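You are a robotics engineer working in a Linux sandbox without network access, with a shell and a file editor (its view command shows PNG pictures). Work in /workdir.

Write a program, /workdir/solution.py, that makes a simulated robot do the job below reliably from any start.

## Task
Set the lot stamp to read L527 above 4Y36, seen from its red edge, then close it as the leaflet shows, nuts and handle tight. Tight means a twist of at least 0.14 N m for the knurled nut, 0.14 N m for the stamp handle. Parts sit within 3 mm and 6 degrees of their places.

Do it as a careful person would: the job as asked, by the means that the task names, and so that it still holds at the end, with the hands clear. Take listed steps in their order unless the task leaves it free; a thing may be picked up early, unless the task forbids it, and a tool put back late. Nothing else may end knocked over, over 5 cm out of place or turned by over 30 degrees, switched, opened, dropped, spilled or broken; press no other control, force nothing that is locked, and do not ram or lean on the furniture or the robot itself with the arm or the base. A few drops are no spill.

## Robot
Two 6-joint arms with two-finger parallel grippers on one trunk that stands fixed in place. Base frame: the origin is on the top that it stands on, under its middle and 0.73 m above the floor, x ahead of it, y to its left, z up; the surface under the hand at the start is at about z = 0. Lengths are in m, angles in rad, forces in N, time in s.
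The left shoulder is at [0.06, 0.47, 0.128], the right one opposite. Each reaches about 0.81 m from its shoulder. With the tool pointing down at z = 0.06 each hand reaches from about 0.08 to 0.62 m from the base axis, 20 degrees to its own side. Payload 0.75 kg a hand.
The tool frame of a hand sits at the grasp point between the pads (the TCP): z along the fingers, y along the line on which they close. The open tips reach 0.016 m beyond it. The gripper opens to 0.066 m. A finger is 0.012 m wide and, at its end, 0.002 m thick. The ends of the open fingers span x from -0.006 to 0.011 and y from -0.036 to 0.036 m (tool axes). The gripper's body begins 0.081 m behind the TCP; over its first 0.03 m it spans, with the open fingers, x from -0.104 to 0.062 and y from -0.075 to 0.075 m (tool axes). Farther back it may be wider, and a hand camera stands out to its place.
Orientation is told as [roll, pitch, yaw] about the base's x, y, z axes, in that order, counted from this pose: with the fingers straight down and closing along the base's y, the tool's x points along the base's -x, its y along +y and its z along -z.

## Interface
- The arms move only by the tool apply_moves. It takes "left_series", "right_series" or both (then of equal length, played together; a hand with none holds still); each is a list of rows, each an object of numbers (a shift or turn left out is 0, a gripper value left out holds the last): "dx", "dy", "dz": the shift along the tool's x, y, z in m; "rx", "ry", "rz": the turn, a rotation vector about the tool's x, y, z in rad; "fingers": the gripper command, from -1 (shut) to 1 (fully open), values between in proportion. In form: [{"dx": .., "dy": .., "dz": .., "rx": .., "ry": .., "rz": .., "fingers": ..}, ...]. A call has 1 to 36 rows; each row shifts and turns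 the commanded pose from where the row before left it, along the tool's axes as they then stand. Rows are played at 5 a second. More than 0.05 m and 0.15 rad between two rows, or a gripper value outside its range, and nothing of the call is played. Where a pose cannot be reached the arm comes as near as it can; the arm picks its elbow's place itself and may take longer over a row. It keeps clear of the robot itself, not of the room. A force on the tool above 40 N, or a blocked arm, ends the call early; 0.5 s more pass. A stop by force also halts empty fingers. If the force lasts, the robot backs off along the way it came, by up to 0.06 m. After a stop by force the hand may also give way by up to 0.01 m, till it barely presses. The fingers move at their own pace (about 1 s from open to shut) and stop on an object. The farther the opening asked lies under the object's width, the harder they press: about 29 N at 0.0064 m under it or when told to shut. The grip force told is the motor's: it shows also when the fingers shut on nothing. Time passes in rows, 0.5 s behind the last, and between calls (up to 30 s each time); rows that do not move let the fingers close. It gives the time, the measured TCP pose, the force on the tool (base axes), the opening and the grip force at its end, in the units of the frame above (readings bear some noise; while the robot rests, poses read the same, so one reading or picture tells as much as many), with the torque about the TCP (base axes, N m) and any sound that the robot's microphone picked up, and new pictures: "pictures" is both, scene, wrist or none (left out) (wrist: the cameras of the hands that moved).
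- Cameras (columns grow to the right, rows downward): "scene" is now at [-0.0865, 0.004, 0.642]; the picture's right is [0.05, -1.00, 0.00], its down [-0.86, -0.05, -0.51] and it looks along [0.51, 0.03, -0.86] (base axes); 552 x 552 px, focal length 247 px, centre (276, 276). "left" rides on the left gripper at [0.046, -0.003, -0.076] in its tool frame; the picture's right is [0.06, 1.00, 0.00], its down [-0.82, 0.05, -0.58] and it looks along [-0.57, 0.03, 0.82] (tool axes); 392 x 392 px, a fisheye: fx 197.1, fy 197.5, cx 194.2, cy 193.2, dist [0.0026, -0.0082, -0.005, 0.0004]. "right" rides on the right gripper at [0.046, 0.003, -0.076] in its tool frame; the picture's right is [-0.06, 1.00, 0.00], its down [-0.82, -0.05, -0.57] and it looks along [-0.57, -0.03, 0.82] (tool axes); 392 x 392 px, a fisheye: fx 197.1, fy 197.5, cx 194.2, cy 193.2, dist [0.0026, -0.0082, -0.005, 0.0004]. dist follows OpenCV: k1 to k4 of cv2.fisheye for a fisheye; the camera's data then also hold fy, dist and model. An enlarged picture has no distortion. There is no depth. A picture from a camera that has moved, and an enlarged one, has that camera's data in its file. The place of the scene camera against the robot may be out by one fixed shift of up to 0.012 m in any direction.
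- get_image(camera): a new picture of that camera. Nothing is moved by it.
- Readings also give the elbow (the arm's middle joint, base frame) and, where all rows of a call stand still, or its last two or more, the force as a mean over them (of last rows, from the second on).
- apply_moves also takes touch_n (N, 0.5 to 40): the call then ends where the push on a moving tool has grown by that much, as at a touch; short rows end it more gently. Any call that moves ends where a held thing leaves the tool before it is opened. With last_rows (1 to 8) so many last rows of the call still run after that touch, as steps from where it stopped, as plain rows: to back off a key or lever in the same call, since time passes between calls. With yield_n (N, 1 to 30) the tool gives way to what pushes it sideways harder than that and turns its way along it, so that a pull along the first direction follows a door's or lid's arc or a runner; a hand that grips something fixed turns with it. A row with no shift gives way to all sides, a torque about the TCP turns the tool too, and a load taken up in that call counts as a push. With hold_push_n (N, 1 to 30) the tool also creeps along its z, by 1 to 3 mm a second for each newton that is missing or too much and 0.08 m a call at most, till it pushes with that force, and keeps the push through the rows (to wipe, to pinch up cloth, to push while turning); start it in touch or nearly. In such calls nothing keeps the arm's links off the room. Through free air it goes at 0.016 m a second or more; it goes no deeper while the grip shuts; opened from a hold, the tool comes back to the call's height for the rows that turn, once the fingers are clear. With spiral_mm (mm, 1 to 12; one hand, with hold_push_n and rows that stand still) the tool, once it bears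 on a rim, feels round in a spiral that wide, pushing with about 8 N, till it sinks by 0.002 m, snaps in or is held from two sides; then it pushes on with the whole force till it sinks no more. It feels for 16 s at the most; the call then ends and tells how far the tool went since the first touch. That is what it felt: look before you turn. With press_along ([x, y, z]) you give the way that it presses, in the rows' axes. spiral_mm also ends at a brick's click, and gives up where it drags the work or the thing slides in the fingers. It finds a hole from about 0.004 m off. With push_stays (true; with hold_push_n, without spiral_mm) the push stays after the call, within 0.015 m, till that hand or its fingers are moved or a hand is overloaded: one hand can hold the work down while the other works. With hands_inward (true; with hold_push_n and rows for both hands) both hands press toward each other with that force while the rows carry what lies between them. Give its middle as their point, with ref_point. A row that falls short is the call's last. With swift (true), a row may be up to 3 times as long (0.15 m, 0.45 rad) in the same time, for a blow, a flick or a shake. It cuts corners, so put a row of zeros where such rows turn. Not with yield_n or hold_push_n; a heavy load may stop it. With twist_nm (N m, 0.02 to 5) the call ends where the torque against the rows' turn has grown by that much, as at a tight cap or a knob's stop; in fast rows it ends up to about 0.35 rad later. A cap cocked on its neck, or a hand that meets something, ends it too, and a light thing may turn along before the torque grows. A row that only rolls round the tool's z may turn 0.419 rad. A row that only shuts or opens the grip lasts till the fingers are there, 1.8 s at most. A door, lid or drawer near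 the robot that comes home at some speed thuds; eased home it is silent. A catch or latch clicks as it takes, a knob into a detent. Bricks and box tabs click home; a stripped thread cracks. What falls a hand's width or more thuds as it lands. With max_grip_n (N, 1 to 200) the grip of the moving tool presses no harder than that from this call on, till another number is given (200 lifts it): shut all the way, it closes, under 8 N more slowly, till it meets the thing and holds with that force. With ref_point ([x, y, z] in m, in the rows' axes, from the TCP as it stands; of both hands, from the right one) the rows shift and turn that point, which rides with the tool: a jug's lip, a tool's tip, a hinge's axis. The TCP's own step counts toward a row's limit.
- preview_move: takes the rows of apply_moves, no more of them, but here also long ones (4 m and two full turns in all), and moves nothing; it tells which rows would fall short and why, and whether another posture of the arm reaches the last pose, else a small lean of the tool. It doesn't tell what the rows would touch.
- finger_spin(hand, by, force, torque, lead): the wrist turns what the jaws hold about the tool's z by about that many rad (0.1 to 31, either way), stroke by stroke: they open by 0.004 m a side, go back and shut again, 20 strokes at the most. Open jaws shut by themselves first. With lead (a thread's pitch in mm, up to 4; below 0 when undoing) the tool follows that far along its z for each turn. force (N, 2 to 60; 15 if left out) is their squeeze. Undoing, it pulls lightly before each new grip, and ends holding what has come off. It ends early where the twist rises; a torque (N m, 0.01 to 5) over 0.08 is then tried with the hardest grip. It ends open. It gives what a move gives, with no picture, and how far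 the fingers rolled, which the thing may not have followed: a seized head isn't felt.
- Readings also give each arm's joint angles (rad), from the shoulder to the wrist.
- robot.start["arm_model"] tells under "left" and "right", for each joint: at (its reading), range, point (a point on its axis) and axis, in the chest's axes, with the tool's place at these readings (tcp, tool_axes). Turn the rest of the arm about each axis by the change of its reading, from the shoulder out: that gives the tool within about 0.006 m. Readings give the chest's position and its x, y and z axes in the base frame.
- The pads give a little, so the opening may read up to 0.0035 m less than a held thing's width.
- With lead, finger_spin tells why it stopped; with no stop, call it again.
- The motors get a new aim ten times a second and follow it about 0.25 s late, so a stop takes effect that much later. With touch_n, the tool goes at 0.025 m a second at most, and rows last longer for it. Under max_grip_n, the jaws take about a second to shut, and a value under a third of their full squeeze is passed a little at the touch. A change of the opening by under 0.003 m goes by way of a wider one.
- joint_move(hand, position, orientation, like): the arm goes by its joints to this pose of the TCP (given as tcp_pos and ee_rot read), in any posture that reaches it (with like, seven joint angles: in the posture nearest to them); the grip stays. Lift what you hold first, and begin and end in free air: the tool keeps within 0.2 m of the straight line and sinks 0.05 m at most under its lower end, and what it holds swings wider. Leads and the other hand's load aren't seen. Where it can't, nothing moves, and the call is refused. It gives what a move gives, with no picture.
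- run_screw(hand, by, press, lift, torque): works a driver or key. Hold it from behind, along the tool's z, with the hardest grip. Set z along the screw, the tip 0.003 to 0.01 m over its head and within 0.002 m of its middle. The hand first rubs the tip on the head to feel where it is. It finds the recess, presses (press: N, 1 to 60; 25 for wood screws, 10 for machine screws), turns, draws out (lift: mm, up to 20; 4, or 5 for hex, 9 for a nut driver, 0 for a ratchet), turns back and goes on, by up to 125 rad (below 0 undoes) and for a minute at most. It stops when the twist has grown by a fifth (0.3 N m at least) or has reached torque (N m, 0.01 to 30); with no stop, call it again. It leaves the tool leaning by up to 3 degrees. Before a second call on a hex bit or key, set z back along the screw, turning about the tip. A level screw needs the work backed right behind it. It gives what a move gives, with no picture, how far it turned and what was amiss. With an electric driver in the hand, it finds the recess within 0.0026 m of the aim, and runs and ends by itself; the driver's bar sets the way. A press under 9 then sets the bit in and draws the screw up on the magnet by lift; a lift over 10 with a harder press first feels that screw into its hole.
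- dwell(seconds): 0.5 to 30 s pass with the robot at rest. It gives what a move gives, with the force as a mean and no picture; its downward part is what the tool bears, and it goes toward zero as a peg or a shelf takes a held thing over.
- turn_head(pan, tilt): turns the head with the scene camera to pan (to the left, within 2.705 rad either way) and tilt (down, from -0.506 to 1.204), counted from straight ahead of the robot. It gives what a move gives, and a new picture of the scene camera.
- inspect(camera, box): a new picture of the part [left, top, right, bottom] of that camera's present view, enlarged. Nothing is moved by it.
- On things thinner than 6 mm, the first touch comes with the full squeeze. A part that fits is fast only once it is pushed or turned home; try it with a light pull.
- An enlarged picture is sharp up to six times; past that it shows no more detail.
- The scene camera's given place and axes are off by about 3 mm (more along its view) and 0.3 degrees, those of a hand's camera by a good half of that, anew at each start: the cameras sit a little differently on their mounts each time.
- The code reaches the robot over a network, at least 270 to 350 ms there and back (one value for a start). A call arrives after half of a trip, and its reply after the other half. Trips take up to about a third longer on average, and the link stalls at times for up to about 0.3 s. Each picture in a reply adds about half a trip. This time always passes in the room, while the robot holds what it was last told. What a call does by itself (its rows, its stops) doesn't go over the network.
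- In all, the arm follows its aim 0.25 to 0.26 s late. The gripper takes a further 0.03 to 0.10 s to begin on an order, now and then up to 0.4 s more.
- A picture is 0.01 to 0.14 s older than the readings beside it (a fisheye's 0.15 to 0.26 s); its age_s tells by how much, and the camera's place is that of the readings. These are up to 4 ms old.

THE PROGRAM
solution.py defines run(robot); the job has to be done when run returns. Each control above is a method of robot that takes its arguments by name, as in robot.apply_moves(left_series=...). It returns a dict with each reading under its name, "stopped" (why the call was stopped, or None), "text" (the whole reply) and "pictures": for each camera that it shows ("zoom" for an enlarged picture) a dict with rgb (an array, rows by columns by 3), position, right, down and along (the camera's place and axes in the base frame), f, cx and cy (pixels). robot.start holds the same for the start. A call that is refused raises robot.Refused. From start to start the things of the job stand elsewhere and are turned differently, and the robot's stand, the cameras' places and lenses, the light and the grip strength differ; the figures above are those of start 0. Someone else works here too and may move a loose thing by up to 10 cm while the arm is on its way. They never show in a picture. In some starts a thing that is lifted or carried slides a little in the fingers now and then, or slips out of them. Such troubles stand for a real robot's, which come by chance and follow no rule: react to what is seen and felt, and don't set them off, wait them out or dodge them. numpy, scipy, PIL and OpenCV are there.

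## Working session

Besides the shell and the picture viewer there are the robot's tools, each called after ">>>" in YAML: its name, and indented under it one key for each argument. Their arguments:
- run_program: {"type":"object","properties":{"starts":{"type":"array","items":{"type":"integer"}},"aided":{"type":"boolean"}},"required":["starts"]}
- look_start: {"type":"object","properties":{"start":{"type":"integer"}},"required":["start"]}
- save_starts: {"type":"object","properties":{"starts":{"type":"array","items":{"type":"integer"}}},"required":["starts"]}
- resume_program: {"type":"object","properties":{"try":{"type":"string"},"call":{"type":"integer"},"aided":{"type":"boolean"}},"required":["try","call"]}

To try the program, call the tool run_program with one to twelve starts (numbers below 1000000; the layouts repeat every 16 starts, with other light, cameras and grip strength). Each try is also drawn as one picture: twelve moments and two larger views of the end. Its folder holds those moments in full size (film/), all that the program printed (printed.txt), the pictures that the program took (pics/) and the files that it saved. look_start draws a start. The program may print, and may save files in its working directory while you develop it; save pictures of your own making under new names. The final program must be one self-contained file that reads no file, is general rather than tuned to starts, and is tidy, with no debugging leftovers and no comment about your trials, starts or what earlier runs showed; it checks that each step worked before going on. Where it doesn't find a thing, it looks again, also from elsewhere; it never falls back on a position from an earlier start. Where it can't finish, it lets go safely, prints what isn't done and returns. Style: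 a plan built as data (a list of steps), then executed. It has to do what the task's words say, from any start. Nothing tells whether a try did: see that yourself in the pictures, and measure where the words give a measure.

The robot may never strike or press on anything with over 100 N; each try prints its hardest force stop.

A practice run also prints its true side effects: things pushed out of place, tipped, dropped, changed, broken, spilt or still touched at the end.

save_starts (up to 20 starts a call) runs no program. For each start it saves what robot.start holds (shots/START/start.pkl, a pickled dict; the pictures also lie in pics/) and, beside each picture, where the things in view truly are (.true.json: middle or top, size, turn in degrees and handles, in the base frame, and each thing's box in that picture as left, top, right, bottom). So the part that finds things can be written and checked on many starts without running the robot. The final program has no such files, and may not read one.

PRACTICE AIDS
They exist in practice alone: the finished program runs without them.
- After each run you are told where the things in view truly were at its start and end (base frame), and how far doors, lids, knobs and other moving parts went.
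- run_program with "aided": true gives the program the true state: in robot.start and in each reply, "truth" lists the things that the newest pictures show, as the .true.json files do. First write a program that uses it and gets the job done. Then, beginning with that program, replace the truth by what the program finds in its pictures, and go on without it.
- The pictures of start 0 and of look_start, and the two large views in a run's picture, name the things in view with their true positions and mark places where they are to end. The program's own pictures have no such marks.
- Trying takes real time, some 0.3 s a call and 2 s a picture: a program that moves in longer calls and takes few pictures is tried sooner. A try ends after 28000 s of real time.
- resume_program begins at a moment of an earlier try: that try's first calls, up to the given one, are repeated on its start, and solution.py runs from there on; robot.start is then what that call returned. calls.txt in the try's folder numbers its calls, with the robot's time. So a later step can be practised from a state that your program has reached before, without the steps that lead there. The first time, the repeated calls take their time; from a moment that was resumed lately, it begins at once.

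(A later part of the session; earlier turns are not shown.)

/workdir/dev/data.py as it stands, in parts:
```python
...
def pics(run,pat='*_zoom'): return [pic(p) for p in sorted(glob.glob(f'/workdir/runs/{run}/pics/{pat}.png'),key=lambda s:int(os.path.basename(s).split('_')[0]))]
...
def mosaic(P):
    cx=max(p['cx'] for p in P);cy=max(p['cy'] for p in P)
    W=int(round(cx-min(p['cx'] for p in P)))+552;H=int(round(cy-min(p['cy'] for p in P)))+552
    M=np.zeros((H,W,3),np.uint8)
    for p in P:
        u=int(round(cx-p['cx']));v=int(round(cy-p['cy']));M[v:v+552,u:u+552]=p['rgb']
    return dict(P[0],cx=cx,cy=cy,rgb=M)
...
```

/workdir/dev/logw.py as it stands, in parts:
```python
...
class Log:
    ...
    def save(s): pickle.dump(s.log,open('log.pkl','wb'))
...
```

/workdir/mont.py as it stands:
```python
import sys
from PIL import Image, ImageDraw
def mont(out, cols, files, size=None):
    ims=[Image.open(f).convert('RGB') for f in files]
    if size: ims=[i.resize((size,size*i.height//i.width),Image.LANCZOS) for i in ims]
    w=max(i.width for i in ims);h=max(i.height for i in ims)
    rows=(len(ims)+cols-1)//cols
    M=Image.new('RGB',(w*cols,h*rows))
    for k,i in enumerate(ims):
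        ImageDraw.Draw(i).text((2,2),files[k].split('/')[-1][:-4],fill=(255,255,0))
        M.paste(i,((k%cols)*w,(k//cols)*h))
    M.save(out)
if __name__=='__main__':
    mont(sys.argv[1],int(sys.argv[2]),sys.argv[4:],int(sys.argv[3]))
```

```bash
cd /workdir; cat src/e_bench.py src/g_hand.py src/h_job.py
```

```text
# ---------------------------------------------------------------- the things on the bench

class Kind:
    """A sort of part: its shape, where it is held, and how it goes into the stamp."""

    def __init__(self, name, shape, width, hold, pad, ways, turns, lead_in=0, slant=0):
        self.name, self.shape = name, shape
        self.width = np.array(width) * MM          # across its x and y, where it is held
        self.hold = np.array(hold) * MM            # the point that goes between the fingers
        self.pad = np.array(pad) * MM              # the same point in the tool's axes
        self.ways = np.array(ways) * DEG           # the directions in which the fingers may close
        self.turns = np.array(turns) * DEG         # the turns that leave it looking the same
        self.lead_in = lead_in * MM                # how high over its seat it first meets the stamp
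        self.slant = slant * DEG                   # how far the hand may lean while fitting it
        self.round = len(turns) > 2
        points = shape.points[::3]
        self.skin = np.r_[points, points[points[:, 2] < shape.low[2] + 1e-6] * [1, 1, 0]]

    def span(self, grip):
        """The part's width between the fingers."""
        return self.width[np.abs(grip[1, :2]).argmax()]

    def grips(self, T, leans):
        """Poses of the part in the tool's axes for the ways to take it from pose T, with the hand's lean."""
        up = np.abs(T[2, :3]).argmax()
        down = -np.sign(T[2, up]) * np.eye(3)[up]
        for lean, way in itertools.product(leans, self.ways):
            across = rot(way * Z) @ X
            if abs(across @ down) < 0.01:
                along = rot(lean * across) @ down
                axes = np.stack([np.cross(across, along), across, along], axis=1)
                yield inv(pose(self.hold - axes @ self.pad, axes)), abs(lean)


ANY_WAY = range(0, 360, 30)
FRAMES = Kind("frame", FRAME, (24.7, 24.7), (11.5, 0, 12), (4.2, 0, 11), (90, 270), [0])
TYPES = Kind("type", TYPE, (18, 22), (0, 0, 21.5), (3.8, 0, 11), (0, 90, 180, 270), [0], lead_in=13, slant=16)
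PLATES = Kind("back plate", PLATE, (26, 26), (0, 0, 14), (3.8, 0, 11), ANY_WAY, (0, 180), lead_in=19, slant=16)
NUTS = Kind("nut", NUT, (22, 22), (0, 0, 7.5), (3.8, 0, 11), ANY_WAY, ANY_WAY, lead_in=13, slant=5)
HANDLES = Kind("handle", HANDLE, (38, 38), (0, 0, 41), (3.8, 0, 11), ANY_WAY, ANY_WAY, lead_in=12, slant=5)


def tilt_of(T):
    return angle_between(T[:3, 2], Z)


class Thing:
    """A part as last seen. Once it is fitted, seat is its pose in the frame's axes."""

    def __init__(self, kind, T, sign=None):
        self.kind, self.shape, self.sign = kind, kind.shape, sign
        self.seat = None
        self.place(T)

    def __str__(self):
        return f"{self.kind.name} {self.sign}" if self.sign else self.kind.name

    def place(self, T):
        """Note a new pose; a round thing that lies is given the one with its y axis level."""
        if self.kind.round and 40 * DEG < tilt_of(T) < 140 * DEG:
            level = unit(np.cross(Z, T[:3, 2]))
            T = pose(T[:3, 3], np.stack([np.cross(level, T[:3, 2]), level, T[:3, 2]], axis=1))
        self.pose = T

    @property
    def middle(self):
        return carry(self.pose, self.shape.middle)


class Bench:
    """All that is known to stand on the bench."""

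    def __init__(self):
        self.things, self.boards, self.fixtures = [], [], [(MAST, np.eye(4))]
        self.frame = None

    def bodies(self, skip=()):
        return [(thing.shape, thing.pose) for thing in self.things if thing not in skip]

    def bodies_near(self, point, skip=(), reach=0.17):
        return [(shape, T) for shape, T in self.bodies(skip) if norm(T[:3, 3] - point) < reach]

    @property
    def stamp(self):
        return [self.frame] + [thing for thing in self.things if thing.seat is not None]

    def move_stamp(self, T):
        self.frame.pose = T
        for thing in self.stamp[1:]:
            thing.pose = T @ thing.seat

    def room(self, points, skip=(), most=0.04):
        """How far each point lies from everything that stands on the bench, up to most."""
        room = np.full(len(points), most)
        for shape, T in self.bodies(skip) + self.boards + self.fixtures:
            corners = carry(T, shape.corners)
            near = np.all((points > corners.min(0) - most) & (points < corners.max(0) + most), axis=1)
            if near.any():
                room[near] = np.minimum(room[near], shape.distance(carry(inv(T), points[near])))
        return room

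    def height_near(self, points, skip=(), reach=0.14):
        """The top of the tallest loose thing that stands, or may have been moved, under some points."""
        return max([0.04] + [carry(T, shape.corners)[:, 2].max() for shape, T in self.bodies(skip)
                             if norm(points[:, :2] - T[:2, 3]).min() < reach + shape.high[0]])


# ---------------------------------------------------------------- what one hand can do

SIDE_ROOM = 7 * MM
GOOD_MATCH = {FRAME: 0.4, TYPE: 0.38, PLATE: 0.38, NUT: 0.33, HANDLE: 0.25, STUD: 0.3}


def spread_in(axes, shifts, turns):
    """A covariance of poses, from standard deviations in millimetres and degrees along some axes."""
    root = np.kron(np.eye(2), axes[:3, :3]) * np.r_[np.array(shifts) * MM, np.array(turns) * DEG]
    return root @ root.T


def measure(view, shape, guesses, reach, spread, others=()):
    """The best fit of a shape near any of the guessed poses."""
    wide = max(4, 1.2 * MM * view.scale(carry(guesses[0], shape.middle)))
    fits = [refine(view, shape, T, spread, others, wide) for _, T in sweep(view, shape, guesses, reach, others, keep=2)]
    fit = max(fits, key=lambda fit: fit.match, default=Fit(guesses[0]))
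    return refine(view, shape, fit.pose, spread, others) if fit.match else fit


class Hand(Arm):
    """An arm that knows the bench and what it holds; grip is the held thing's pose in the tool's axes."""

    def __init__(self, robot, name, bench):
        super().__init__(robot, name)
        self.bench = bench
        self.held, self.grip = None, None
        bench.fixtures.append((ARM_BASE, pose(self.links.shoulder * [1, 1, 0])))

    # -- getting about

    @staticmethod
    @functools.lru_cache(None)
    def hull(opening_mm):
        """Points on the hand, and the room that each of them should be left."""
        heights = [16, 12, 8, 4, 0, -5, -11, -18, -26, -34, -42, -56, -68]
        points = np.concatenate(Fingers(opening_mm * MM).skin(heights) + [PALM.points])
        return points, np.interp(points[:, 2], [-0.08, 0.016], [4 * MM, 1 * MM])

    def room_at(self, T, opening, skip=(), load=False):
        points, wanted = self.hull(round(opening / MM))
        if load and self.held:
            skin = carry(self.grip, self.held.kind.skin)
            points, wanted = np.r_[points, skin], np.r_[wanted, np.zeros(len(skin))]
        points = carry(T, points)
        return np.min(np.minimum(self.bench.room(points, (self.held, *skip)), points[:, 2]) - wanted)

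    def lifted(self, T, floor):
        """T raised till the hand and its load are above a floor, and drawn in till it is in reach."""
        points = self.hull(round(self.opening / MM))[0]
        if self.held:
            points = np.r_[points, carry(self.grip, self.held.kind.skin)]
        T = raised(T, max(0, floor - carry(T, points)[:, 2].min()))
        inward = rot(self.bearing(carry(T, self.links.wrist)) * Z) @ -X
        return pose(inward * 1.2 * max(0, 0.008 - self.links.slack(T))) @ T

    def arc(self, start, end, draw_in):
        """Poses that swing round the shoulder, with the wrist's joints turning evenly."""
        q0, q1 = self.links.rough(start), self.links.rough(end)
        polar = np.array([[norm((T[:3, 3] - self.links.shoulder)[:2]), self.bearing(T[:3, 3]), T[2, 3]]
                          for T in (start, end)])
        turn = np.abs(q1 - q0)
        count = int(max((norm(gap(end, start)[:3]) + draw_in) / 0.025, (turn[0] + turn[3:].max()) / 0.12)) + 2
        poses = []
        for share in np.interp(np.arange(1, count + 1), [0, 1, count - 1, count], [0, 0.4 / count, 1 - 0.4 / count, 1]):
            radius, bearing, z = polar[0] + share * (polar[1] - polar[0])
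            radius -= min(draw_in, max(0, radius - 0.25)) * np.sin(np.pi * share) ** 0.5
            position = self.links.shoulder * [1, 1, 0] + radius * rot(bearing * Z) @ X + z * Z
            poses.append(pose(position, self.links.forward(q0 + share * (q1 - q0))[:3, :3]))
        return poses

    def ways_to(self, target):
        start = self.tool
        if norm(gap(target, start)[:2]) < 0.03 and np.abs(self.joints_for(target) - self.q).max() < 0.7:
            yield self.line(target)
        under = np.array([T[:3, 3] for T in self.arc(start, target, 0)])
        for extra, draw_in in itertools.product((0.015, 0.05, 0.12), (0, 0.08, 0.18)):
            floor = self.bench.height_near(under, [self.held]) + extra
            up, over = self.lifted(start, floor), self.lifted(target, floor)
            across = [self.lifted(T, floor) for T in self.arc(up, over, draw_in)]
            yield self.line(up, 0.02) + across + self.line(target, start=over)

    def travel(self, target, opening=None):
        """Go to a pose over whatever stands between."""
        widest = max(self.opening, opening or 0)
        wanted = min([8 * MM] + [self.room_at(T, widest, load=True) - MM for T in (self.tool, target)])
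        for poses in self.ways_to(target):
            if all(self.reaches(T, 0.1) and self.room_at(T, widest, load=True) > wanted for T in poses[2:]):
                return self.follow(poses, opening=opening, rest=2)
        raise Setback(f"the {self.name} hand found no free way")

    def park(self, place=(0.22, 0.55, 0.3)):
        position = np.array(place) * [1, np.sign(self.links.shoulder[1]), 1]
        if norm(self.tool[:3, 3] - position) > 0.04:
            self.travel(pointing(position, 0))

    def align(self, target, within=0.3 * MM):
        """Bring the held thing's foot to a pose, closely in the level directions."""
        self.settle(target @ inv(self.grip), tries=2)
        for _ in range(8):
            now = self.tool @ self.grip
            miss = gap(target, now)
            if norm(miss[:2]) < within and abs(miss[5]) * self.held.shape.high[0] < 0.6 * within:
                break
            self.trim(now[:3, 3], 0.8 * miss)

    # -- looking

    def look_round(self, shape, T, reach):
        points = carry(T, shape.points[::5])
        return self.look(np.concatenate([points + reach * way for way in (X, -X, Y, -Y)]))

    def examine(self, thing, reach, turn):
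        """Measure a thing at rest that should be within reach and turn of where it was last seen."""
        view = self.look_round(thing.shape, thing.pose, reach)
        step = 3 * MM / norm(thing.shape.high - thing.shape.middle) / 2
        count = 0 if thing.kind.round and tilt_of(thing.pose) < 0.3 else int(turn / step)
        guesses = [pose(thing.middle, rot(k * step * Z)) @ pose(-thing.middle) @ thing.pose
                   for k in sorted(range(-count, count + 1), key=abs)]
        lean = 3 if thing.kind is PLATES else 0.3
        fit = measure(view, thing.shape, guesses, reach, spread_in(np.eye(3), (3, 3, 1), (lean, lean, 5)),
                      self.hiding(thing))
        if fit.match < GOOD_MATCH[thing.shape] or fit.count < 30:
            raise Setback(f"the {thing} is not where it was")
        thing.place(fit.pose)
        return view

    def hiding(self, thing):
        if self.held:
            self.held.pose = self.tool @ self.grip
        return self.bench.bodies_near(thing.middle, [thing])

    def examine_held(self):
        """Measure how the held thing sits in the fingers, in which it may have slid."""
        self.check_hold()
        kind = self.held.kind
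        view = self.look_round(kind.shape, self.tool @ self.grip, 5 * MM)
        spread = spread_in(self.tool, (2, 0.5, 1), (1.5, 3, 1.5))
        slides = [pose(kind.pad + drop * MM * Z, rot(lean * DEG * Y)) @ pose(-kind.pad) @ self.grip
                  for lean in (0, -8, 8, -18, 18) for drop in (0, 5)]
        fit = measure(view, kind.shape, [self.tool @ grip for grip in slides], 6 * MM, spread)
        if fit.match < 0.8 * GOOD_MATCH[kind.shape]:
            raise Setback(f"the {self.held} sits badly in the fingers")
        self.grip = inv(self.tool) @ fit.pose

    # -- taking and leaving

    def check_hold(self):
        if self.opening < self.held.kind.span(self.grip) - 5 * MM:
            thing, self.held = self.held, None
            raise Setback(f"the {thing} is not in the fingers")

    def pick(self, thing, grip, side_room=SIDE_ROOM):
        """Take a thing so that it has the given pose in the tool's axes, and lift it clear."""
        span = thing.kind.span(grip)
        depth = 16 * MM - carry(grip, thing.shape.points)[:, 2].min()

        def backed(distance):
            return thing.pose @ inv(grip) @ pose(-distance * Z)

        self.travel(self.lifted(backed(depth + 0.035), 0), opening=span + 2 * side_room)
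        self.examine(thing, 0.016, 20 * DEG)
        self.go(backed(depth + 0.007), rest=2)
        self.examine(thing, 0.004, 0)
        self.settle(backed(depth + 0.007), within=0.2 * side_room, tries=2)
        self.go(backed(0), step=0.008)
        self.settle(backed(0), within=0.7 * MM)
        if norm(gap(backed(0), self.tool)[:3]) > 3.5 * MM:
            raise Setback(f"the fingers did not get round the {thing}")
        self.set_fingers(0)
        self.held, self.grip = thing, inv(self.tool) @ thing.pose
        self.grip[1, 3] -= carry(self.grip, thing.kind.hold)[1]
        self.check_hold()
        if self.opening > span + 2.5 * MM:
            raise Setback(f"the {thing} is askew between the fingers")
        self.friction.forget(0.005)
        self.go(self.lifted(raised(self.tool, 0.02), 0), step=0.008)

    def let_go(self, side_room=5 * MM, back=0.035):
        if self.held:
            self.held.place(self.tool @ self.grip)
        self.held = None
        self.set_fingers(self.opening + 2 * side_room)
        self.go(self.lifted(self.tool @ pose(-back * Z), 0), step=0.008)

    def set_down(self, T):
        self.travel(self.lifted(raised(T, 0.025) @ inv(self.grip), 0))
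        self.examine_held()
        self.go(raised(T, 0.005) @ inv(self.grip), step=0.008)
        self.go(raised(T, -0.002) @ inv(self.grip), step=0.003, free=False)
        thing = self.held
        self.let_go()
        thing.place(np.c_[T[:, :3], np.r_[thing.pose[:2, 3], T[2:, 3]]])


# ---------------------------------------------------------------- the job

VIEWPOINTS = [(0.24, 0, 0, 0), (0.19, 70, 0, 0), (0.22, 140, 20, 40), (0.23, 30, 25, -70),
              (0.26, 0, 30, 0), (0.23, -30, 25, 70), (0.22, -140, 20, -40), (0.19, -70, 0, 0)]


def calibrate(hand, spread):
    """Look at the frame from several sides to learn how far the arm's readings are out."""
    frame = hand.bench.frame
    prior, sightings, fingers_seen = frame.pose, [], False
    bearing = hand.bearing(frame.middle)
    for distance, yaw, lean, side in VIEWPOINTS:
        leans = [rot(bearing * Z) @ (lean * rot(side * DEG * Z) @ -Y - out * Y) * DEG for out in (0, 10, 20, 30)]
        poses = [hand.lifted(hand.viewing(frame.middle, distance, bearing + yaw * DEG, v), 0.085) for v in leans]
        poses = [T for T in poses if hand.reaches(T) and hand.room_at(T, FULL_OPENING) > 0.025]
        if not poses:
            continue
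        hand.travel(poses[0], opening=FULL_OPENING)
        fingers_seen = fingers_seen or hand.find_fingers()
        reach, turn = (0.045, 9) if len(sightings) < 2 else (0.012, 3)
        view = hand.look_round(FRAME, frame.pose, reach / 2)
        guesses = [frame.pose @ flat([0, 0, 0], a * DEG) for a in sorted(range(-turn, turn + 1, 3), key=abs)]
        fit = measure(view, FRAME, guesses, reach, [0.02] * 3 + [0.1] * 3, hand.hiding(frame))
        if fit.match > 0.5 and fit.count > 150:
            sightings.append((hand.q, view.camera, fit))
            frame.pose, misfit = hand.calibrate(sightings, prior, spread)
            if misfit > 2.5:
                raise Setback("the frame has moved")
    if len(sightings) < 4:
        raise Setback(f"the {hand.name} hand's camera did not find the frame")
    hand.calibrated = True
```

```bash
cd /workdir; cat dev/e3.py dev/e5.py dev/xc.py dev/logw.py dev/lib.py dev/data.py dev/fits.py dev/tr.py dev/mkstate.py
```

```text
def choose(h,thing,goals):
    best=None
    for grip,lean in thing.kind.grips(thing.pose,[0]):
        T=thing.pose@inv(grip);o=thing.kind.span(grip)+.014
        if not h.reaches(T) or (thing.kind is TYPES and o<.035):continue
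        room=h.room_at(T,o,[thing])
        for G in goals:
            E=G@inv(grip)
            if not h.reaches(E) or h.room_at(raised(E,.02),o-.004,[thing])<0:continue
            c=abs(h.links.rough(T)[5])*.5+abs(h.links.rough(E)[5])-1000*min(room,0)
            if best is None or c<best[0]:best=(c,grip,G)
    return best[1:]
def fit(h,thing,seat,base):
    B=h.bench;k=thing.kind;print('==',thing)
    grip,G=choose(h,thing,[B.frame.pose@seat@flat([0,0,0],a) for a in k.turns]);seat=inv(B.frame.pose)@G
    h.pick(thing,grip);tell(h);print('   grip',show6(gap(h.grip,grip)))
    T=raised(G,k.lead_in+.03)@inv(h.grip)
    if k is PLATES:T=raised(T,.02)@pose([-.06,0,0])
    h.travel(h.lifted(T,0));h.examine_held();print('   grip',show6(gap(h.grip,grip)))
    h.examine(base,.008,0);B.move_stamp(base.pose@inv(base.seat) if base.seat is not None else base.pose)
    G=B.frame.pose@seat
    if k is NUTS:
        v=h.look_round(STUD,G,.008);G=measure(v,STUD,[G],.0015,spread_in(np.eye(3),(.6,.6,.1),(.1,.1,.1)),[(NUT,h.tool@h.grip)]).pose
    h.go(raised(G,k.lead_in+.004)@inv(h.grip),step=.008)
    for i in range(5):
        n=LOG.n;h.align(raised(G,k.lead_in+.002));print('   aligned',LOG.n-n,show6(gap(h.tool@h.grip,G)))
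        h.go(raised(h.tool,-.008),step=.003,free=False);e=gap(h.tool@h.grip,G);print('   down',show6(e));tell(h)
        if e[2]<k.lead_in-.004 or k.round:break
    if k.round:
        for by,tq in ((6,None),(31,.2),(31,.2),(31,.2)):
            q=h.q;r=h.robot.finger_spin(hand=h.name,by=by,lead=1.,**({'torque':tq} if tq else {}));h.take(r);h.lose_command();print('   spin',h.q-q,show6(gap(h.tool@h.grip,G)));tell(h,k.name,'frame')
            if 'twist' in ' '.join(extra(r)) or 'tight' in ' '.join(extra(r)):break
    else:
        h.go(raised(G,-.002)@inv(h.grip),step=.003,free=False);print('   seat',show6(gap(h.tool@h.grip,G)));tell(h,'frame')
    h.let_go();thing.seat=seat;thing.pose=G;h.send([],rest=1)
    try:h.examine(thing,.006,0)
    except Setback as e:print(e)
@logged
def run(robot):
    B=Bench();L=Hand(robot,'left',B);R=Hand(robot,'right',B)
    L.park();R.park();fill(B,things_of(robot.turn_head(pan=0,tilt=.95)))
    for h,sp in ((L,[.003,.003,.0005,.001,.001,.005]),(R,[.002,.002,.0005,.001,.001,.004])):
        F=B.frame.pose;calibrate(h,sp);print(h.offsets/DEG,show6(gap(h.seen_mount,h.read_mount)),show6(gap(h.mount,h.read_mount)),show6(gap(B.frame.pose,F)));h.park()
    get=lambda k,s=None:[t for t in B.things if t.kind is k and t.sign==s and t.seat is None][0]
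    def attempt(h,*a):
        try:fit(h,*a)
        except Setback as e:
            print('SETBACK',e);h.let_go()
    for s,(x,y) in zip('L5274Y36',POCKETS): attempt(L,get(TYPES,s),pose([x*MM,y*MM,0]),B.frame)
    L.park();plate=get(PLATES);attempt(R,plate,pose([0,0,.028]),B.frame)
    for x,y in STUDS: attempt(R,get(NUTS),pose([x*MM,0,.034]),plate)
    attempt(R,get(HANDLES),pose([0,0,.048]),plate);R.park()
def choose(h,thing,goals):
    best=None
    for grip,lean in thing.kind.grips(thing.pose,[0]):
        T=thing.pose@inv(grip);o=thing.kind.span(grip)+.014
        if not h.reaches(T):continue
        for G in goals:
            E=G@inv(grip)
            if not h.reaches(E):continue
            c=abs(h.links.rough(T)[5])*.5+abs(h.links.rough(E)[5])
            if best is None or c<best[0]:best=(c,grip,G)
    return best[1:]
def turn(h,G,by,step,press,**o):
    N=h.tool@h.grip;c=N[:3,3];base=flat([*G[:2,3],c[2]-press],yaw_of(N))
    n=int(abs(by)/step)+1
    h.follow([base@flat([0,0,0],-by*(i+1)/n)@inv(h.grip) for i in range(n)],free=False,rest=2,**o)
def fit(h,thing,seat,plate,zs):
    B=h.bench;k=thing.kind;print('==',thing)
    grip,G=choose(h,thing,[plate.pose@seat@flat([0,0,0],a) for a in k.turns]);seat=inv(plate.pose)@G
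    h.pick(thing,grip);tell(h);print('   grip',show6(gap(h.grip,grip)))
    T=raised(G,k.lead_in+.02)@inv(h.grip)@pose([-.012-.012*(k is HANDLES),0,0])
    h.travel(h.lifted(T,0));h.examine_held();print('   grip',show6(gap(h.grip,grip)))
    h.examine(plate,.008,0);G=plate.pose@seat;G=flat(G[:3,3],yaw_of(G))
    if k is NUTS:
        v=h.look_round(STUD,G,.008);G=measure(v,STUD,[G],.0015,spread_in(np.eye(3),(.6,.6,.1),(.1,.1,.1)),[(NUT,h.tool@h.grip)]).pose
    print('G',G[:3,3]/MM)
    h.go(raised(G,k.lead_in+.005)@inv(h.grip),step=.008)
    for i in range(6):
        n=LOG.n;h.align(raised(G,k.lead_in+.002));print('   aligned',LOG.n-n,show6(gap(h.tool@h.grip,G)))
        h.go(raised(h.tool,-.006),step=.003,free=False);e=gap(h.tool@h.grip,G);print('   down',show6(e));tell(h)
        if e[2]<k.lead_in-.0025:break
    h.go(raised(G,.004)@inv(h.grip),step=.003,free=False);print('   seat',LOG.n,show6(gap(h.tool@h.grip,G)));tell(h)
    sg=np.sign(h.links.jacobian(h.q)[5,5])
    for stroke in range(11):
        room=2.4+sg*h.q[5];stop=False
        for part in range(4):
            try:turn(h,G,room/4,.1,.002,twist_nm=.1)
            except Setback as e:print(e);stop=True
            r=h.reply;print('   s%d'%stroke,LOG.n,'q5 %.2f'%h.q[5],gap(h.tool@h.grip,G)[:3]/MM,'open %.1f'%(h.opening/MM),r['right_force'],r['right_wrist_torque'][2])
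            if stop:break
        if stop:
            for i in range(8):
                turn(h,h.tool@h.grip,.02+.01*i,.02,.005);r=h.reply;print('   t',LOG.n,'q5 %.3f'%h.q[5],gap(h.tool@h.grip,G)[:3]/MM,r['right_force'],r['right_wrist_torque'][2],extra(r))
                if abs(r['right_wrist_torque'][2])>.25:break
        h.set_fingers(k.width[0]+.012);N=h.tool@h.grip;thing.pose=flat(N[:3,3],yaw_of(N));h.held=None
        if stop:break
        h.grip=grip;turn(h,G,-4.8,.14,-.002);N=h.tool@h.grip;thing.pose=flat(thing.pose[:3,3],yaw_of(N))
        h.examine(thing,.003,0);G=flat([*thing.pose[:2,3],G[2,3]],0)
        h.settle(thing.pose@inv(grip),within=.0005);h.set_fingers(0);h.held=thing;h.grip=inv(h.tool)@thing.pose;h.grip[1,3]-=carry(h.grip,k.hold)[1];tell(h,k.name,'frame')
    h.let_go();h.send([],rest=1,pictures='wrist');tell(h,k.name,'frame','plate')
@logged
def run(robot):
    resumed(robot);B=Bench();L=Hand(robot,'left',B);R=Hand(robot,'right',B);reset(R)
    R.offsets=np.array([-0.17,0.19,0.43,-0.79,0.9,-3.02])*DEG;R.mount=nudged(R.read_mount,np.r_[np.array([1.77,-1.32,-2.02])*MM,np.array([-0.09,-0.19,-0.01])*DEG])
    plate=Thing(PLATES,flat([.1705,-.0295,.028],117*DEG));n1=Thing(NUTS,pose([.2763,-.3188,.0065]));n2=Thing(NUTS,pose([.350,-.192,.0065]));hd=Thing(HANDLES,pose([.292,-.435,.007]))
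    B.things=[plate,n1,n2,hd];R.examine(plate,.008,.05)
    fit(R,n1,pose([-.062,0,.006]),plate,0)
    fit(R,hd,pose([0,0,.02]),plate,0)
def tpose(t): return flat([*t['centre'][:2],t['foot_top_z'][0]],t['yaw']*DEG)
SIGN=dict(two='2',three='3',four='4',five='5',six='6',seven='7',eight='8',nine='9',l='L',y='Y',m='M')
def things_of(r):
    tr=r.get('truth') or [];tr=tr['things'] if isinstance(tr,dict) else tr
    return [t for t in tr if 'foot_top_z' in t]
def fill(bench,tr):
    for t in tr:
        n=t['name'];T=tpose(t)
        if 'type' in n: bench.things.append(Thing(TYPES,T,SIGN[n.split()[-2]]))
        if 'frame' in n: bench.frame=Thing(FRAMES,T@pose([0,.0015,0]));bench.things.append(bench.frame)
        if 'plate' in n: bench.things.append(Thing(PLATES,T))
        if 'nut' in n: bench.things.append(Thing(NUTS,T))
        if 'handle' in n: bench.things.append(Thing(HANDLES,T))
        if 'board' in n: bench.boards.append((BOARD,T))
_measure=measure
def measure(view,shape,guesses,reach,spread,others=()):
    f=_measure(view,shape,guesses,reach,spread,others);nm=lambda s:[k for k,v in globals().items() if v is s][0]
    print('  [%d t%.0f] %s %s m%.2f n%d'%(LOG.n,LOG.t,sys._getframe(1).f_code.co_name,nm(shape),f.match,f.count),show6(gap(f.pose,guesses[0])))
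    LOG.note(tag=nm(shape),cam=view.camera,pose=f.pose,guesses=guesses,reach=reach,spread=spread,others=[(nm(s),T) for s,T in others],blur=view.blur,clear=np.packbits(view.clear),match=f.match,by=sys._getframe(1).f_code.co_name);return f
def tell(h,*names):
    r=h.reply
    print('    t%.0f open %.1f F'%(r['time'],h.opening/MM),np.array(r[h.name+'_force']),'M',np.array(r[h.name+'_wrist_torque']),'z %.1f'%(h.tool[2,3]/MM),[(t['name'][:9],t['centre'],t['yaw'],t['tilt']) for t in things_of(r) if any(n in t['name'] for n in names)],extra(r))
def extra(r): return [l for l in r['text'].split('\n') if not l.startswith(('time','left_','right_','chest','head','truth','left joints','right joints'))]
def resumed(robot):
    s=dict(START,**START['first'])
    for p in s['pictures'].values():p['rgb']=np.zeros((392,392,3))
    s['pictures']['scene']['rgb']=np.zeros((552,552,3));robot.start=s
def reset(h):
    h.take(START);T=h.reading;h.take(h.robot.joint_move(hand=h.name,position=T[:3,3].tolist(),orientation=Rotation.from_matrix(T[:3,:3]@DOWN).as_euler('xyz').tolist()));h.command=T


import pickle, sys, io, traceback
class Log:
    def __init__(s,robot):
        s.r=robot;s.log=[];s.start=robot.start;s.Refused=robot.Refused;s.n=0;s.t=0
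        s.add('start',{},robot.start)
    def add(s,name,kw,r):
        d={k:v for k,v in r.items() if k!='pictures'};d['n']=s.n;s.t=r.get('time',s.t)
        d['pictures']={c:{k:v for k,v in p.items() if k!='rgb'} for c,p in (r.get('pictures') or {}).items()}
        s.log.append((name,kw,d))
    def note(s,**k): s.log.append(('note',dict(k,n=s.n),{}))
    def __getattr__(s,name):
        def f(**kw):
            s.n+=1;r=getattr(s.r,name)(**kw);s.add(name,kw,r);return r
        return f
    def save(s): pickle.dump(s.log,open('log.pkl','wb'))
np.set_printoptions(precision=2,suppress=True,linewidth=200)
def show6(v): return '[%.2f %.2f %.2f | %.2f %.2f %.2f]'%(*(v[:3]/MM),*(v[3:]/DEG))
def logged(main):
    def run(robot):
        global LOG
        LOG=Log(robot);old=sys.stdout;sys.stdout=open('out.txt','w',buffering=1)
        try: main(LOG)
        except Exception: traceback.print_exc(file=sys.stdout);old.write('CRASH '+traceback.format_exc()[-300:])
        finally: sys.stdout.close();sys.stdout=old;LOG.save()
    return run
import glob as _g
from data import *
for _f in sorted(_g.glob('/workdir/src/*.py')):
    exec(compile(open(_f).read(),_f,'exec'))
np.set_printoptions(precision=2,suppress=True,linewidth=200)
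def draw(view,items,k=2,crop=None):
    im=cv2.resize(view.rgb,None,fx=k,fy=k,interpolation=cv2.INTER_CUBIC).clip(0,255).astype(np.uint8) if crop is None else None
    o=np.zeros(2)
    if crop is not None:
        c,h=crop;o=np.rint(view.project(c)).astype(int)-h
        im=cv2.resize(cv2.getRectSubPix(view.rgb,(2*h,2*h),(float(o[0]+h-.5),float(o[1]+h-.5))),None,fx=k,fy=k,interpolation=cv2.INTER_CUBIC).clip(0,255).astype(np.uint8)
    for n,it in enumerate(items):
        col=[(0,255,0),(255,0,255),(0,255,255),(255,255,0)][n%4]
        for p in view.outline(*it)[1]:
            q=(p-o+.5)*k-.5
            cv2.circle(im,(int(q[0]*16),int(q[1]*16)),10,col,-1,cv2.LINE_AA,4)
    return im
def show6(v): return '[%6.2f %6.2f %6.2f | %5.2f %5.2f %5.2f]'%(*(v[:3]/MM),*(v[3:]/DEG))
def label(im,t):
    im=np.ascontiguousarray(im);cv2.putText(im,t,(3,14),0,.45,(255,255,0),1,cv2.LINE_AA);return im
class Fake:
    def __init__(s,L): s.start=L[0][2]
def notes(run):
    L=log(run);P=iter(sorted(glob.glob(f'/workdir/runs/{run}/pics/*_zoom.png'),key=lambda p:int(os.path.basename(p).split('_')[0])));out=[];f=None
    for n,k,r in L:
        if n=='inspect':f=next(P,None);r['file']=f
        if n=='note':out.append(dict(k,file=f))
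    return L,out
import json,glob,os,pickle,numpy as np,cv2
from PIL import Image
def pic(path):
    path=path[:-4] if path.endswith('.png') else path
    d=json.load(open(path+'.json'))
    d={k:(np.array(v) if isinstance(v,list) else v) for k,v in d.items()}
    d['rgb']=np.array(Image.open(path+'.png').convert('RGB'));d['path']=path
    return d
def pics(run,pat='*_zoom'): return [pic(p) for p in sorted(glob.glob(f'/workdir/runs/{run}/pics/{pat}.png'),key=lambda s:int(os.path.basename(s).split('_')[0]))]
def log(run): return pickle.load(open(f'/workdir/runs/{run}/log.pkl','rb'))
def truth(s):
    out=[]
    for c in ['scene','left','right']:
        for t in json.load(open(f'/workdir/shots/{s%16}/pics/000_{c}.true.json'))['things']:
            if 'centre' in t and not any(o['name']==t['name'] and o['centre']==t['centre'] for o in out): out.append(t)
    return out
def mosaic(P):
    cx=max(p['cx'] for p in P);cy=max(p['cy'] for p in P)
    W=int(round(cx-min(p['cx'] for p in P)))+552;H=int(round(cy-min(p['cy'] for p in P)))+552
    M=np.zeros((H,W,3),np.uint8)
    for p in P:
        u=int(round(cx-p['cx']));v=int(round(cy-p['cy']));M[v:v+552,u:u+552]=p['rgb']
    return dict(P[0],cx=cx,cy=cy,rgb=M)
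def save(a,path='/tmp/a.png'): Image.fromarray(np.clip(a,0,255).astype(np.uint8)).save(path)
def grid(ims,cols,path='/tmp/a.png'):
    h=max(i.shape[0] for i in ims);w=max(i.shape[1] for i in ims)
    M=np.zeros((h*((len(ims)+cols-1)//cols),w*cols,3),np.uint8)
    for k,i in enumerate(ims):
        if i.ndim==2: i=np.dstack([i]*3)
        M[(k//cols)*h:(k//cols)*h+i.shape[0],(k%cols)*w:(k%cols)*w+i.shape[1]]=np.clip(i,0,255)
    save(M,path)
def plot(series,w=450,h=330,title='',line=True):
    im=np.full((h,w,3),255,np.uint8)
    xs=np.concatenate([s[0] for s in series]);ys=np.concatenate([s[1] for s in series])
    x0,x1,y0,y1=xs.min(),xs.max(),ys.min(),ys.max()
    f=lambda x,y:(int(35+(x-x0)/(x1-x0+1e-9)*(w-45)),int(h-20-(y-y0)/(y1-y0+1e-9)*(h-30)))
    def ticks(a,b):
        st=10**np.floor(np.log10((b-a)/4+1e-9));st*=[k for k in(1,2,5,10) if (b-a)/st/k<=9][0]
        return np.arange(np.ceil(a/st),np.floor(b/st)+1)*st
    for t in ticks(x0,x1): cv2.line(im,f(t,y0),f(t,y1),(220,220,220));cv2.putText(im,'%g'%t,(f(t,y0)[0]-8,h-5),0,.35,(0,0,0))
    for t in ticks(y0,y1): cv2.line(im,f(x0,t),f(x1,t),(220,220,220));cv2.putText(im,'%g'%t,(2,f(x0,t)[1]+3),0,.35,(0,0,0))
    for k,(x,y) in enumerate(series):
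        c=[(220,0,0),(0,0,220),(0,160,0),(200,120,0),(150,0,150),(0,150,150)][k%6];P=[f(a,b) for a,b in zip(x,y)]
        if line: cv2.polylines(im,[np.array(P)],False,c,1,cv2.LINE_AA)
        for p in P: cv2.circle(im,p,2,c,-1)
    cv2.putText(im,title,(40,12),0,.45,(0,0,0));return im
from lib import *
import sys
def view_of(k):
    v=View(pic(k['file']),k['cam'],k['blur']);v.clear=np.unpackbits(k['clear'])[:v.clear.size].reshape(v.clear.shape);return v
def others_of(k): return [(globals()[n],T) for n,T in k['others']]
def show(k,size=300):
    v=view_of(k);im=draw(v,[(globals()[k['tag']],k['pose'],others_of(k))],size/len(v.rgb))
    m=cv2.resize(v.clear,im.shape[:2]);im[cv2.morphologyEx(m,cv2.MORPH_GRADIENT,np.ones((2,2)))>0]=(255,0,0)
    return label(im,'%d %s %.2f'%(k['n'],k['by'],k['match']))
if __name__=='__main__':
    ims=[]
    for a in sys.argv[1:]:
        if 'start' in a:L,N=notes(a)
        else: ims+=[k for k in N if k['n']==int(a) and 'cam' in k][-1:]
    s=380 if len(ims)<=8 else 300
    grid([show(k,s) for k in ims],min(len(ims),4 if s==380 else 5))
from lib import *
import sys
L=log(sys.argv[1]);last=[]
for n,k,r in L:
    tr=r.get('truth') or [];tr=tr['things'] if isinstance(tr,dict) else tr
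    f=[(t['centre'],t['yaw'],t['tilt']) for t in tr if sys.argv[2] in t['name']]
    if f and not all(x in last for x in f): last=f;print(r['n'],n,f)
from lib import *
import sys
def plain(x):
    if isinstance(x,dict):return {k:plain(v) for k,v in x.items()}
    if isinstance(x,(list,tuple)):return [plain(v) for v in x]
    return x.tolist() if hasattr(x,'tolist') else x
L,N=notes(sys.argv[1]);s=L[0][2];n=int(sys.argv[2])
st=[k for k in N if 'state' in k and k['n']<=n];rd=[r for _,_,r in L if 'left_tcp_pos' in r and r['n']<=n][-1]
open('/workdir/dev/state.py','w').write('START=%r\nSTATE=%r\n'%(plain(dict({k:v for k,v in rd.items() if k not in('truth','text')},arm_model=s['arm_model'],pictures=s['pictures'],first={k:v for k,v in s.items() if k.startswith(('left','right'))})),plain(st[-1]['state']) if st else None))
if st:print('state of call',st[-1]['n'])
```

View /workdir/start0/pics/000_scene.png

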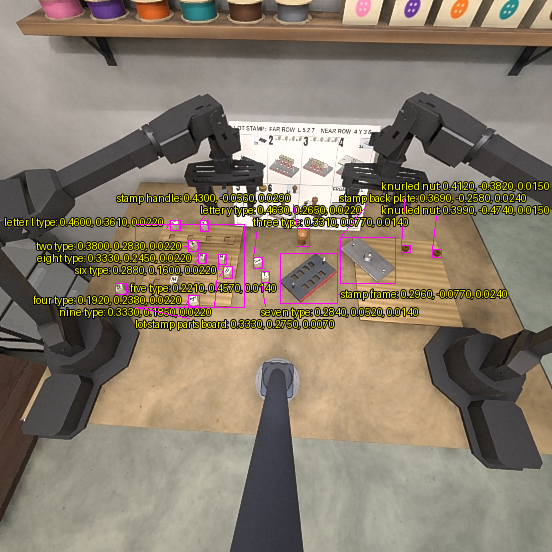

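```bash
cd /workdir/dev; cat > /tmp/m.py <<'E'
from lib import *
P=pics('005_start13');print(len(P));M=mosaic(P);print(M['rgb'].shape,M['f'],M['cx'],M['cy'])
save(cv2.resize(M['rgb'],None,fx=.5,fy=.5,interpolation=cv2.INTER_AREA))
E
PYTHONPATH=. python3 /tmp/m.py; tail -60 ../runs/013_start8/out.txt; ls ../runs/013_start8 ../runs/013_start8/film; ls ../runs/013_start8/pics | tail
```

```text
  [112 t888] examine NUT m0.68 n70 [0.06 0.49 0.08 | 0.06 0.13 -0.00]
    t893 open 19.6 F [3.2 7.3 0.7] M [-0.17  0.2  -0.02] z 55.3 [('stamp fra', [0.172, -0.028, 0.024], -63.0, 0), ('knurled n', [0.202, -0.082, 0.044], 98.0, 0), ('knurled n', [0.354, -0.189, 0.015], -139.0, 0)] []
   s5 117 q5 -1.19 [ 0.31 -1.37 -1.33] open 19.6 [-4.8, -13.7, 4.7] 0.09
   s5 118 q5 -0.01 [-0.47 -1.73 -1.86] open 19.6 [-4.6, -12.5, 4.7] 0.06
   s5 119 q5 1.18 [-0.49 -0.48 -1.8 ] open 19.2 [1.4, 3.7, 0.0] 0.02
   s5 120 q5 2.37 [-0.32  0.17 -2.29] open 19.6 [2.3, 7.5, 0.5] 0.0
  [124 t920] examine NUT m0.67 n69 [-0.03 -0.39 0.31 | 0.05 0.11 -0.00]
    t924 open 19.6 F [-0.9 -0.9  6.6] M [-0.13 -0.06  0.03] z 53.7 [('stamp fra', [0.173, -0.027, 0.024], -63.0, 0), ('knurled n', [0.203, -0.082, 0.044], -171.0, 0), ('knurled n', [0.354, -0.189, 0.015], -139.0, 0)] []
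   s6 127 q5 -1.20 [ 0.29 -1.5  -2.55] open 19.6 [-3.3, -11.7, 5.3] 0.04
   s6 128 q5 -0.01 [-0.7  -1.56 -2.66] open 19.6 [-4.4, -12.2, 4.7] 0.05
   s6 129 q5 1.18 [-0.75 -0.62 -2.71] open 19.2 [0.3, 3.1, -2.7] 0.01
   s6 130 q5 2.39 [-0.35  0.25 -3.09] open 19.2 [3.2, 5.4, 4.1] 0.03
  [134 t951] examine NUT m0.70 n69 [0.22 -0.73 0.80 | 0.06 0.11 -0.01]
    t957 open 19.2 F [4.4 7.3 0.7] M [-0.18 -0.03  0.  ] z 55.7 [('stamp fra', [0.173, -0.027, 0.024], -62.0, 0), ('knurled n', [0.203, -0.081, 0.043], -82.0, 0), ('knurled n', [0.354, -0.189, 0.015], -139.0, 0)] []
   s7 139 q5 -1.20 [-0.07 -1.64 -2.46] open 19.2 [-1.2, -4.8, 6.9] 0.02
   s7 140 q5 -0.01 [-1.41 -2.11 -2.86] open 19.2 [-4.6, -7.1, 8.3] 0.02
   s7 141 q5 1.18 [-1.65 -0.94 -3.19] open 19.2 [-1.2, 1.8, -0.4] 0.08
   s7 142 q5 2.37 [-1.15 -0.09 -3.32] open 19.2 [1.5, 5.3, -0.2] 0.02
  [146 t985] examine NUT m0.75 n67 [-0.20 0.61 0.04 | 0.07 0.11 0.00]
    t991 open 19.6 F [-3.  -6.3  3.5] M [ 0.17 -0.04  0.02] z 52.5 [('stamp fra', [0.173, -0.027, 0.024], -62.0, 0), ('knurled n', [0.203, -0.081, 0.042], 9.0, 0), ('knurled n', [0.354, -0.189, 0.015], -139.0, 0)] []
   s8 151 q5 -1.20 [ 0.27 -1.33 -3.5 ] open 19.6 [-3.3, -10.0, 4.9] 0.04
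   s8 152 q5 -0.01 [-1.03 -1.93 -4.  ] open 19.2 [-4.3, -8.7, 10.2] 0.06
   s8 153 q5 1.18 [-1.46 -1.06 -3.83] open 19.2 [-0.3, 3.0, 1.0] 0.03
   s8 154 q5 2.38 [-0.73  0.05 -4.27] open 19.6 [1.2, 5.4, -4.9] 0.02
  [158 t1019] examine NUT m0.77 n67 [0.13 0.23 0.36 | 0.02 0.07 -0.00]
    t1025 open 19.6 F [2.1 3.4 0.4] M [ 0.03  0.1  -0.02] z 51.7 [('stamp fra', [0.173, -0.027, 0.024], -62.0, 0), ('knurled n', [0.204, -0.081, 0.041], 99.0, 0), ('knurled n', [0.354, -0.189, 0.015], -139.0, 0)] []
   s9 163 q5 -1.21 [-0.04 -1.49 -4.4 ] open 19.6 [-3.2, -11.8, 5.3] 0.04
   s9 164 q5 -0.03 [-0.63 -1.83 -4.6 ] open 19.6 [-5.5, -12.2, 4.7] 0.06
   s9 165 q5 1.16 [-0.88 -0.62 -4.91] open 19.6 [1.3, 4.8, -2.2] -0.01
   s9 166 q5 2.35 [-0.41  0.23 -5.42] open 19.6 [2.9, 7.9, 1.1] 0.04
  [170 t1056] examine NUT m0.73 n65 [0.36 0.34 0.90 | 0.04 0.10 -0.01]
    t1062 open 19.6 F [2.8 7.7 0.1] M [-0.27 -0.03  0.01] z 52.9 [('stamp fra', [0.174, -0.026, 0.024], -62.0, 0), ('knurled n', [0.204, -0.08, 0.041], -171.0, 0), ('knurled n', [0.354, -0.189, 0.015], -139.0, 0)] []
   s10 175 q5 -1.24 [ 0.05 -0.92 -5.04] open 19.6 [-3.9, -11.0, 2.9] 0.1
   s10 176 q5 -0.03 [-0.7  -1.45 -5.51] open 19.6 [-4.9, -11.4, 4.0] 0.01
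   s10 177 q5 1.16 [-1.24 -0.73 -5.78] open 19.6 [1.7, 8.4, -0.1] 0.12
   s10 178 q5 2.37 [-0.63  0.1  -5.99] open 19.2 [2.2, 10.5, 0.8] 0.09
  [182 t1092] examine NUT m0.79 n65 [-0.66 0.83 0.31 | 0.02 0.10 -0.00]
    t1098 open 19.6 F [ 2.1 10.2  0. ] M [-0.37  0.07 -0.01] z 51.7 [('stamp fra', [0.174, -0.026, 0.024], -62.0, 0), ('knurled n', [0.204, -0.08, 0.04], -81.0, 0), ('knurled n', [0.354, -0.189, 0.015], -139.0, 0)] []
    t1103 open 29.4 F [ 0.4  0.5 -4.4] M [ 0.28 -0.07  0.03] z 87.1 [('stamp fra', [0.174, -0.026, 0.024], -62.0, 0), ('stamp bac', [0.177, -0.027, 0.05], 118.0, 7), ('knurled n', [0.204, -0.08, 0.04], -81.0, 0), ('knurled n', [0.354, -0.189, 0.015], -139.0, 0)] []
== handle
  [192 t1112] examine HANDLE m0.55 n109 [0.63 0.22 -1.73 | -0.02 0.10 -4.89]
  [194 t1115] examine HANDLE m0.52 n114 [-0.25 -0.05 -0.50 | 0.11 0.16 -0.06]
    t1123 open 36.0 F [ 0.6  1.1 -6.3] M [-0.01 -0.3   0.05] z 75.5 [] []
   grip [0.60 -0.06 0.01 | 0.09 0.37 0.09]
  [201 t1130] examine_held HANDLE m0.53 n99 [-0.19 0.10 0.40 | -0.02 -0.02 0.00]
   grip [0.53 0.14 -0.39 | 0.11 0.39 0.09]
  [202 t1130] examine PLATE m0.36 n215 [2.84 -0.49 1.81 | -0.94 3.03 1.10]
Traceback (most recent call last):
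  File "solution.py", line 1023, in run
    try: main(LOG)
         ~~~~^^^^^
  File "solution.py", line 1114, in run
    fit(R,hd,pose([0,0,.02]),plate,0)
    ~~~^^^^^^^^^^^^^^^^^^^^^^^^^^^^^^
  File "solution.py", line 1079, in fit
    h.examine(plate,.008,0);G=plate.pose@seat;G=flat(G[:3,3],yaw_of(G))
    ~~~~~~~~~^^^^^^^^^^^^^^
  File "solution.py", line 897, in examine
    raise Setback(f"the {thing} is not where it was")
<run_path>.Setback: the back plate is not where it was
../runs/013_start8:
calls.txt
film
film.png
log.pkl
out.txt
pics
printed.txt
solution.py

../runs/013_start8/film:
00_0s.png
01_42s.png
02_84s.png
03_131s.png
04_186s.png
05_262s.png
06_371s.png
07_514s.png
08_705s.png
09_824s.png
10_971s.png
11_1131s.png
612_right.json
612_right.png
615_zoom.json
615_zoom.png
617_zoom.json
617_zoom.png
624_zoom.json
624_zoom.png
625_zoom.json
625_zoom.pngTraceback (most recent call last):
  File "/tmp/m.py", line 1, in <module>
    from lib import *
  File "/workdir/dev/lib.py", line 2, in <module>
    from data import *
  File "/workdir/dev/data.py", line 1, in <module>
    import json,glob,os,pickle,numpy as np,cv2
ModuleNotFoundError: No module named 'cv2'
```

View /tmp/a.png

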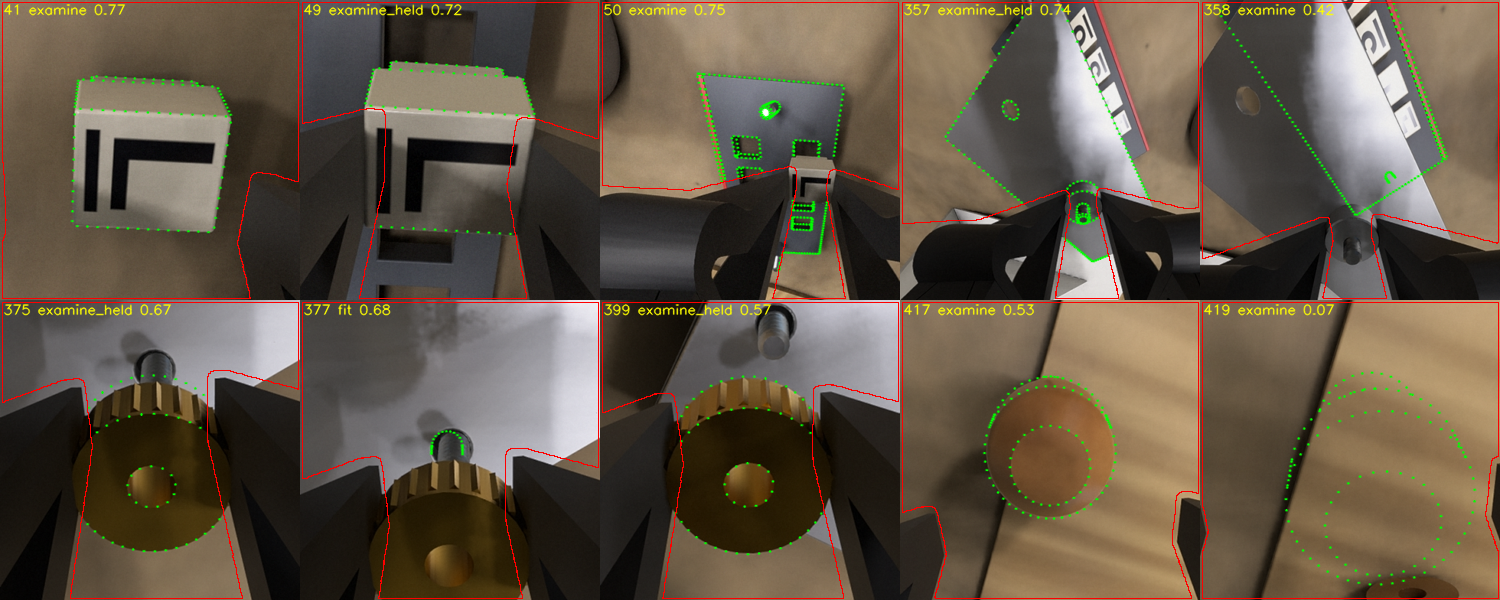

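```bash
cd /workdir/dev; echo $PYTHONPATH; cp /tmp/m.py m.py; python3 m.py; cd ..; python3 mont.py /tmp/b.png 3 500 runs/013_start8/pics/612_right.png runs/013_start8/pics/625_zoom.png runs/013_start8/film/11_1131s.png; cat runs/013_start8/printed.txt | tail -30
```

```text
14
(1608, 2766, 3) 1323.1 1266.0 390.0
CRASH ^^^^^^^
  File "solution.py", line 1079, in fit
    h.examine(plate,.008,0);G=plate.pose@seat;G=flat(G[:3,3],yaw_of(G))
    ~~~~~~~~~^^^^^^^^^^^^^^
  File "solution.py", line 897, in examine
    raise Setback(f"the {thing} is not where it was")
<run_path>.Setback: the back plate is not where it was
```

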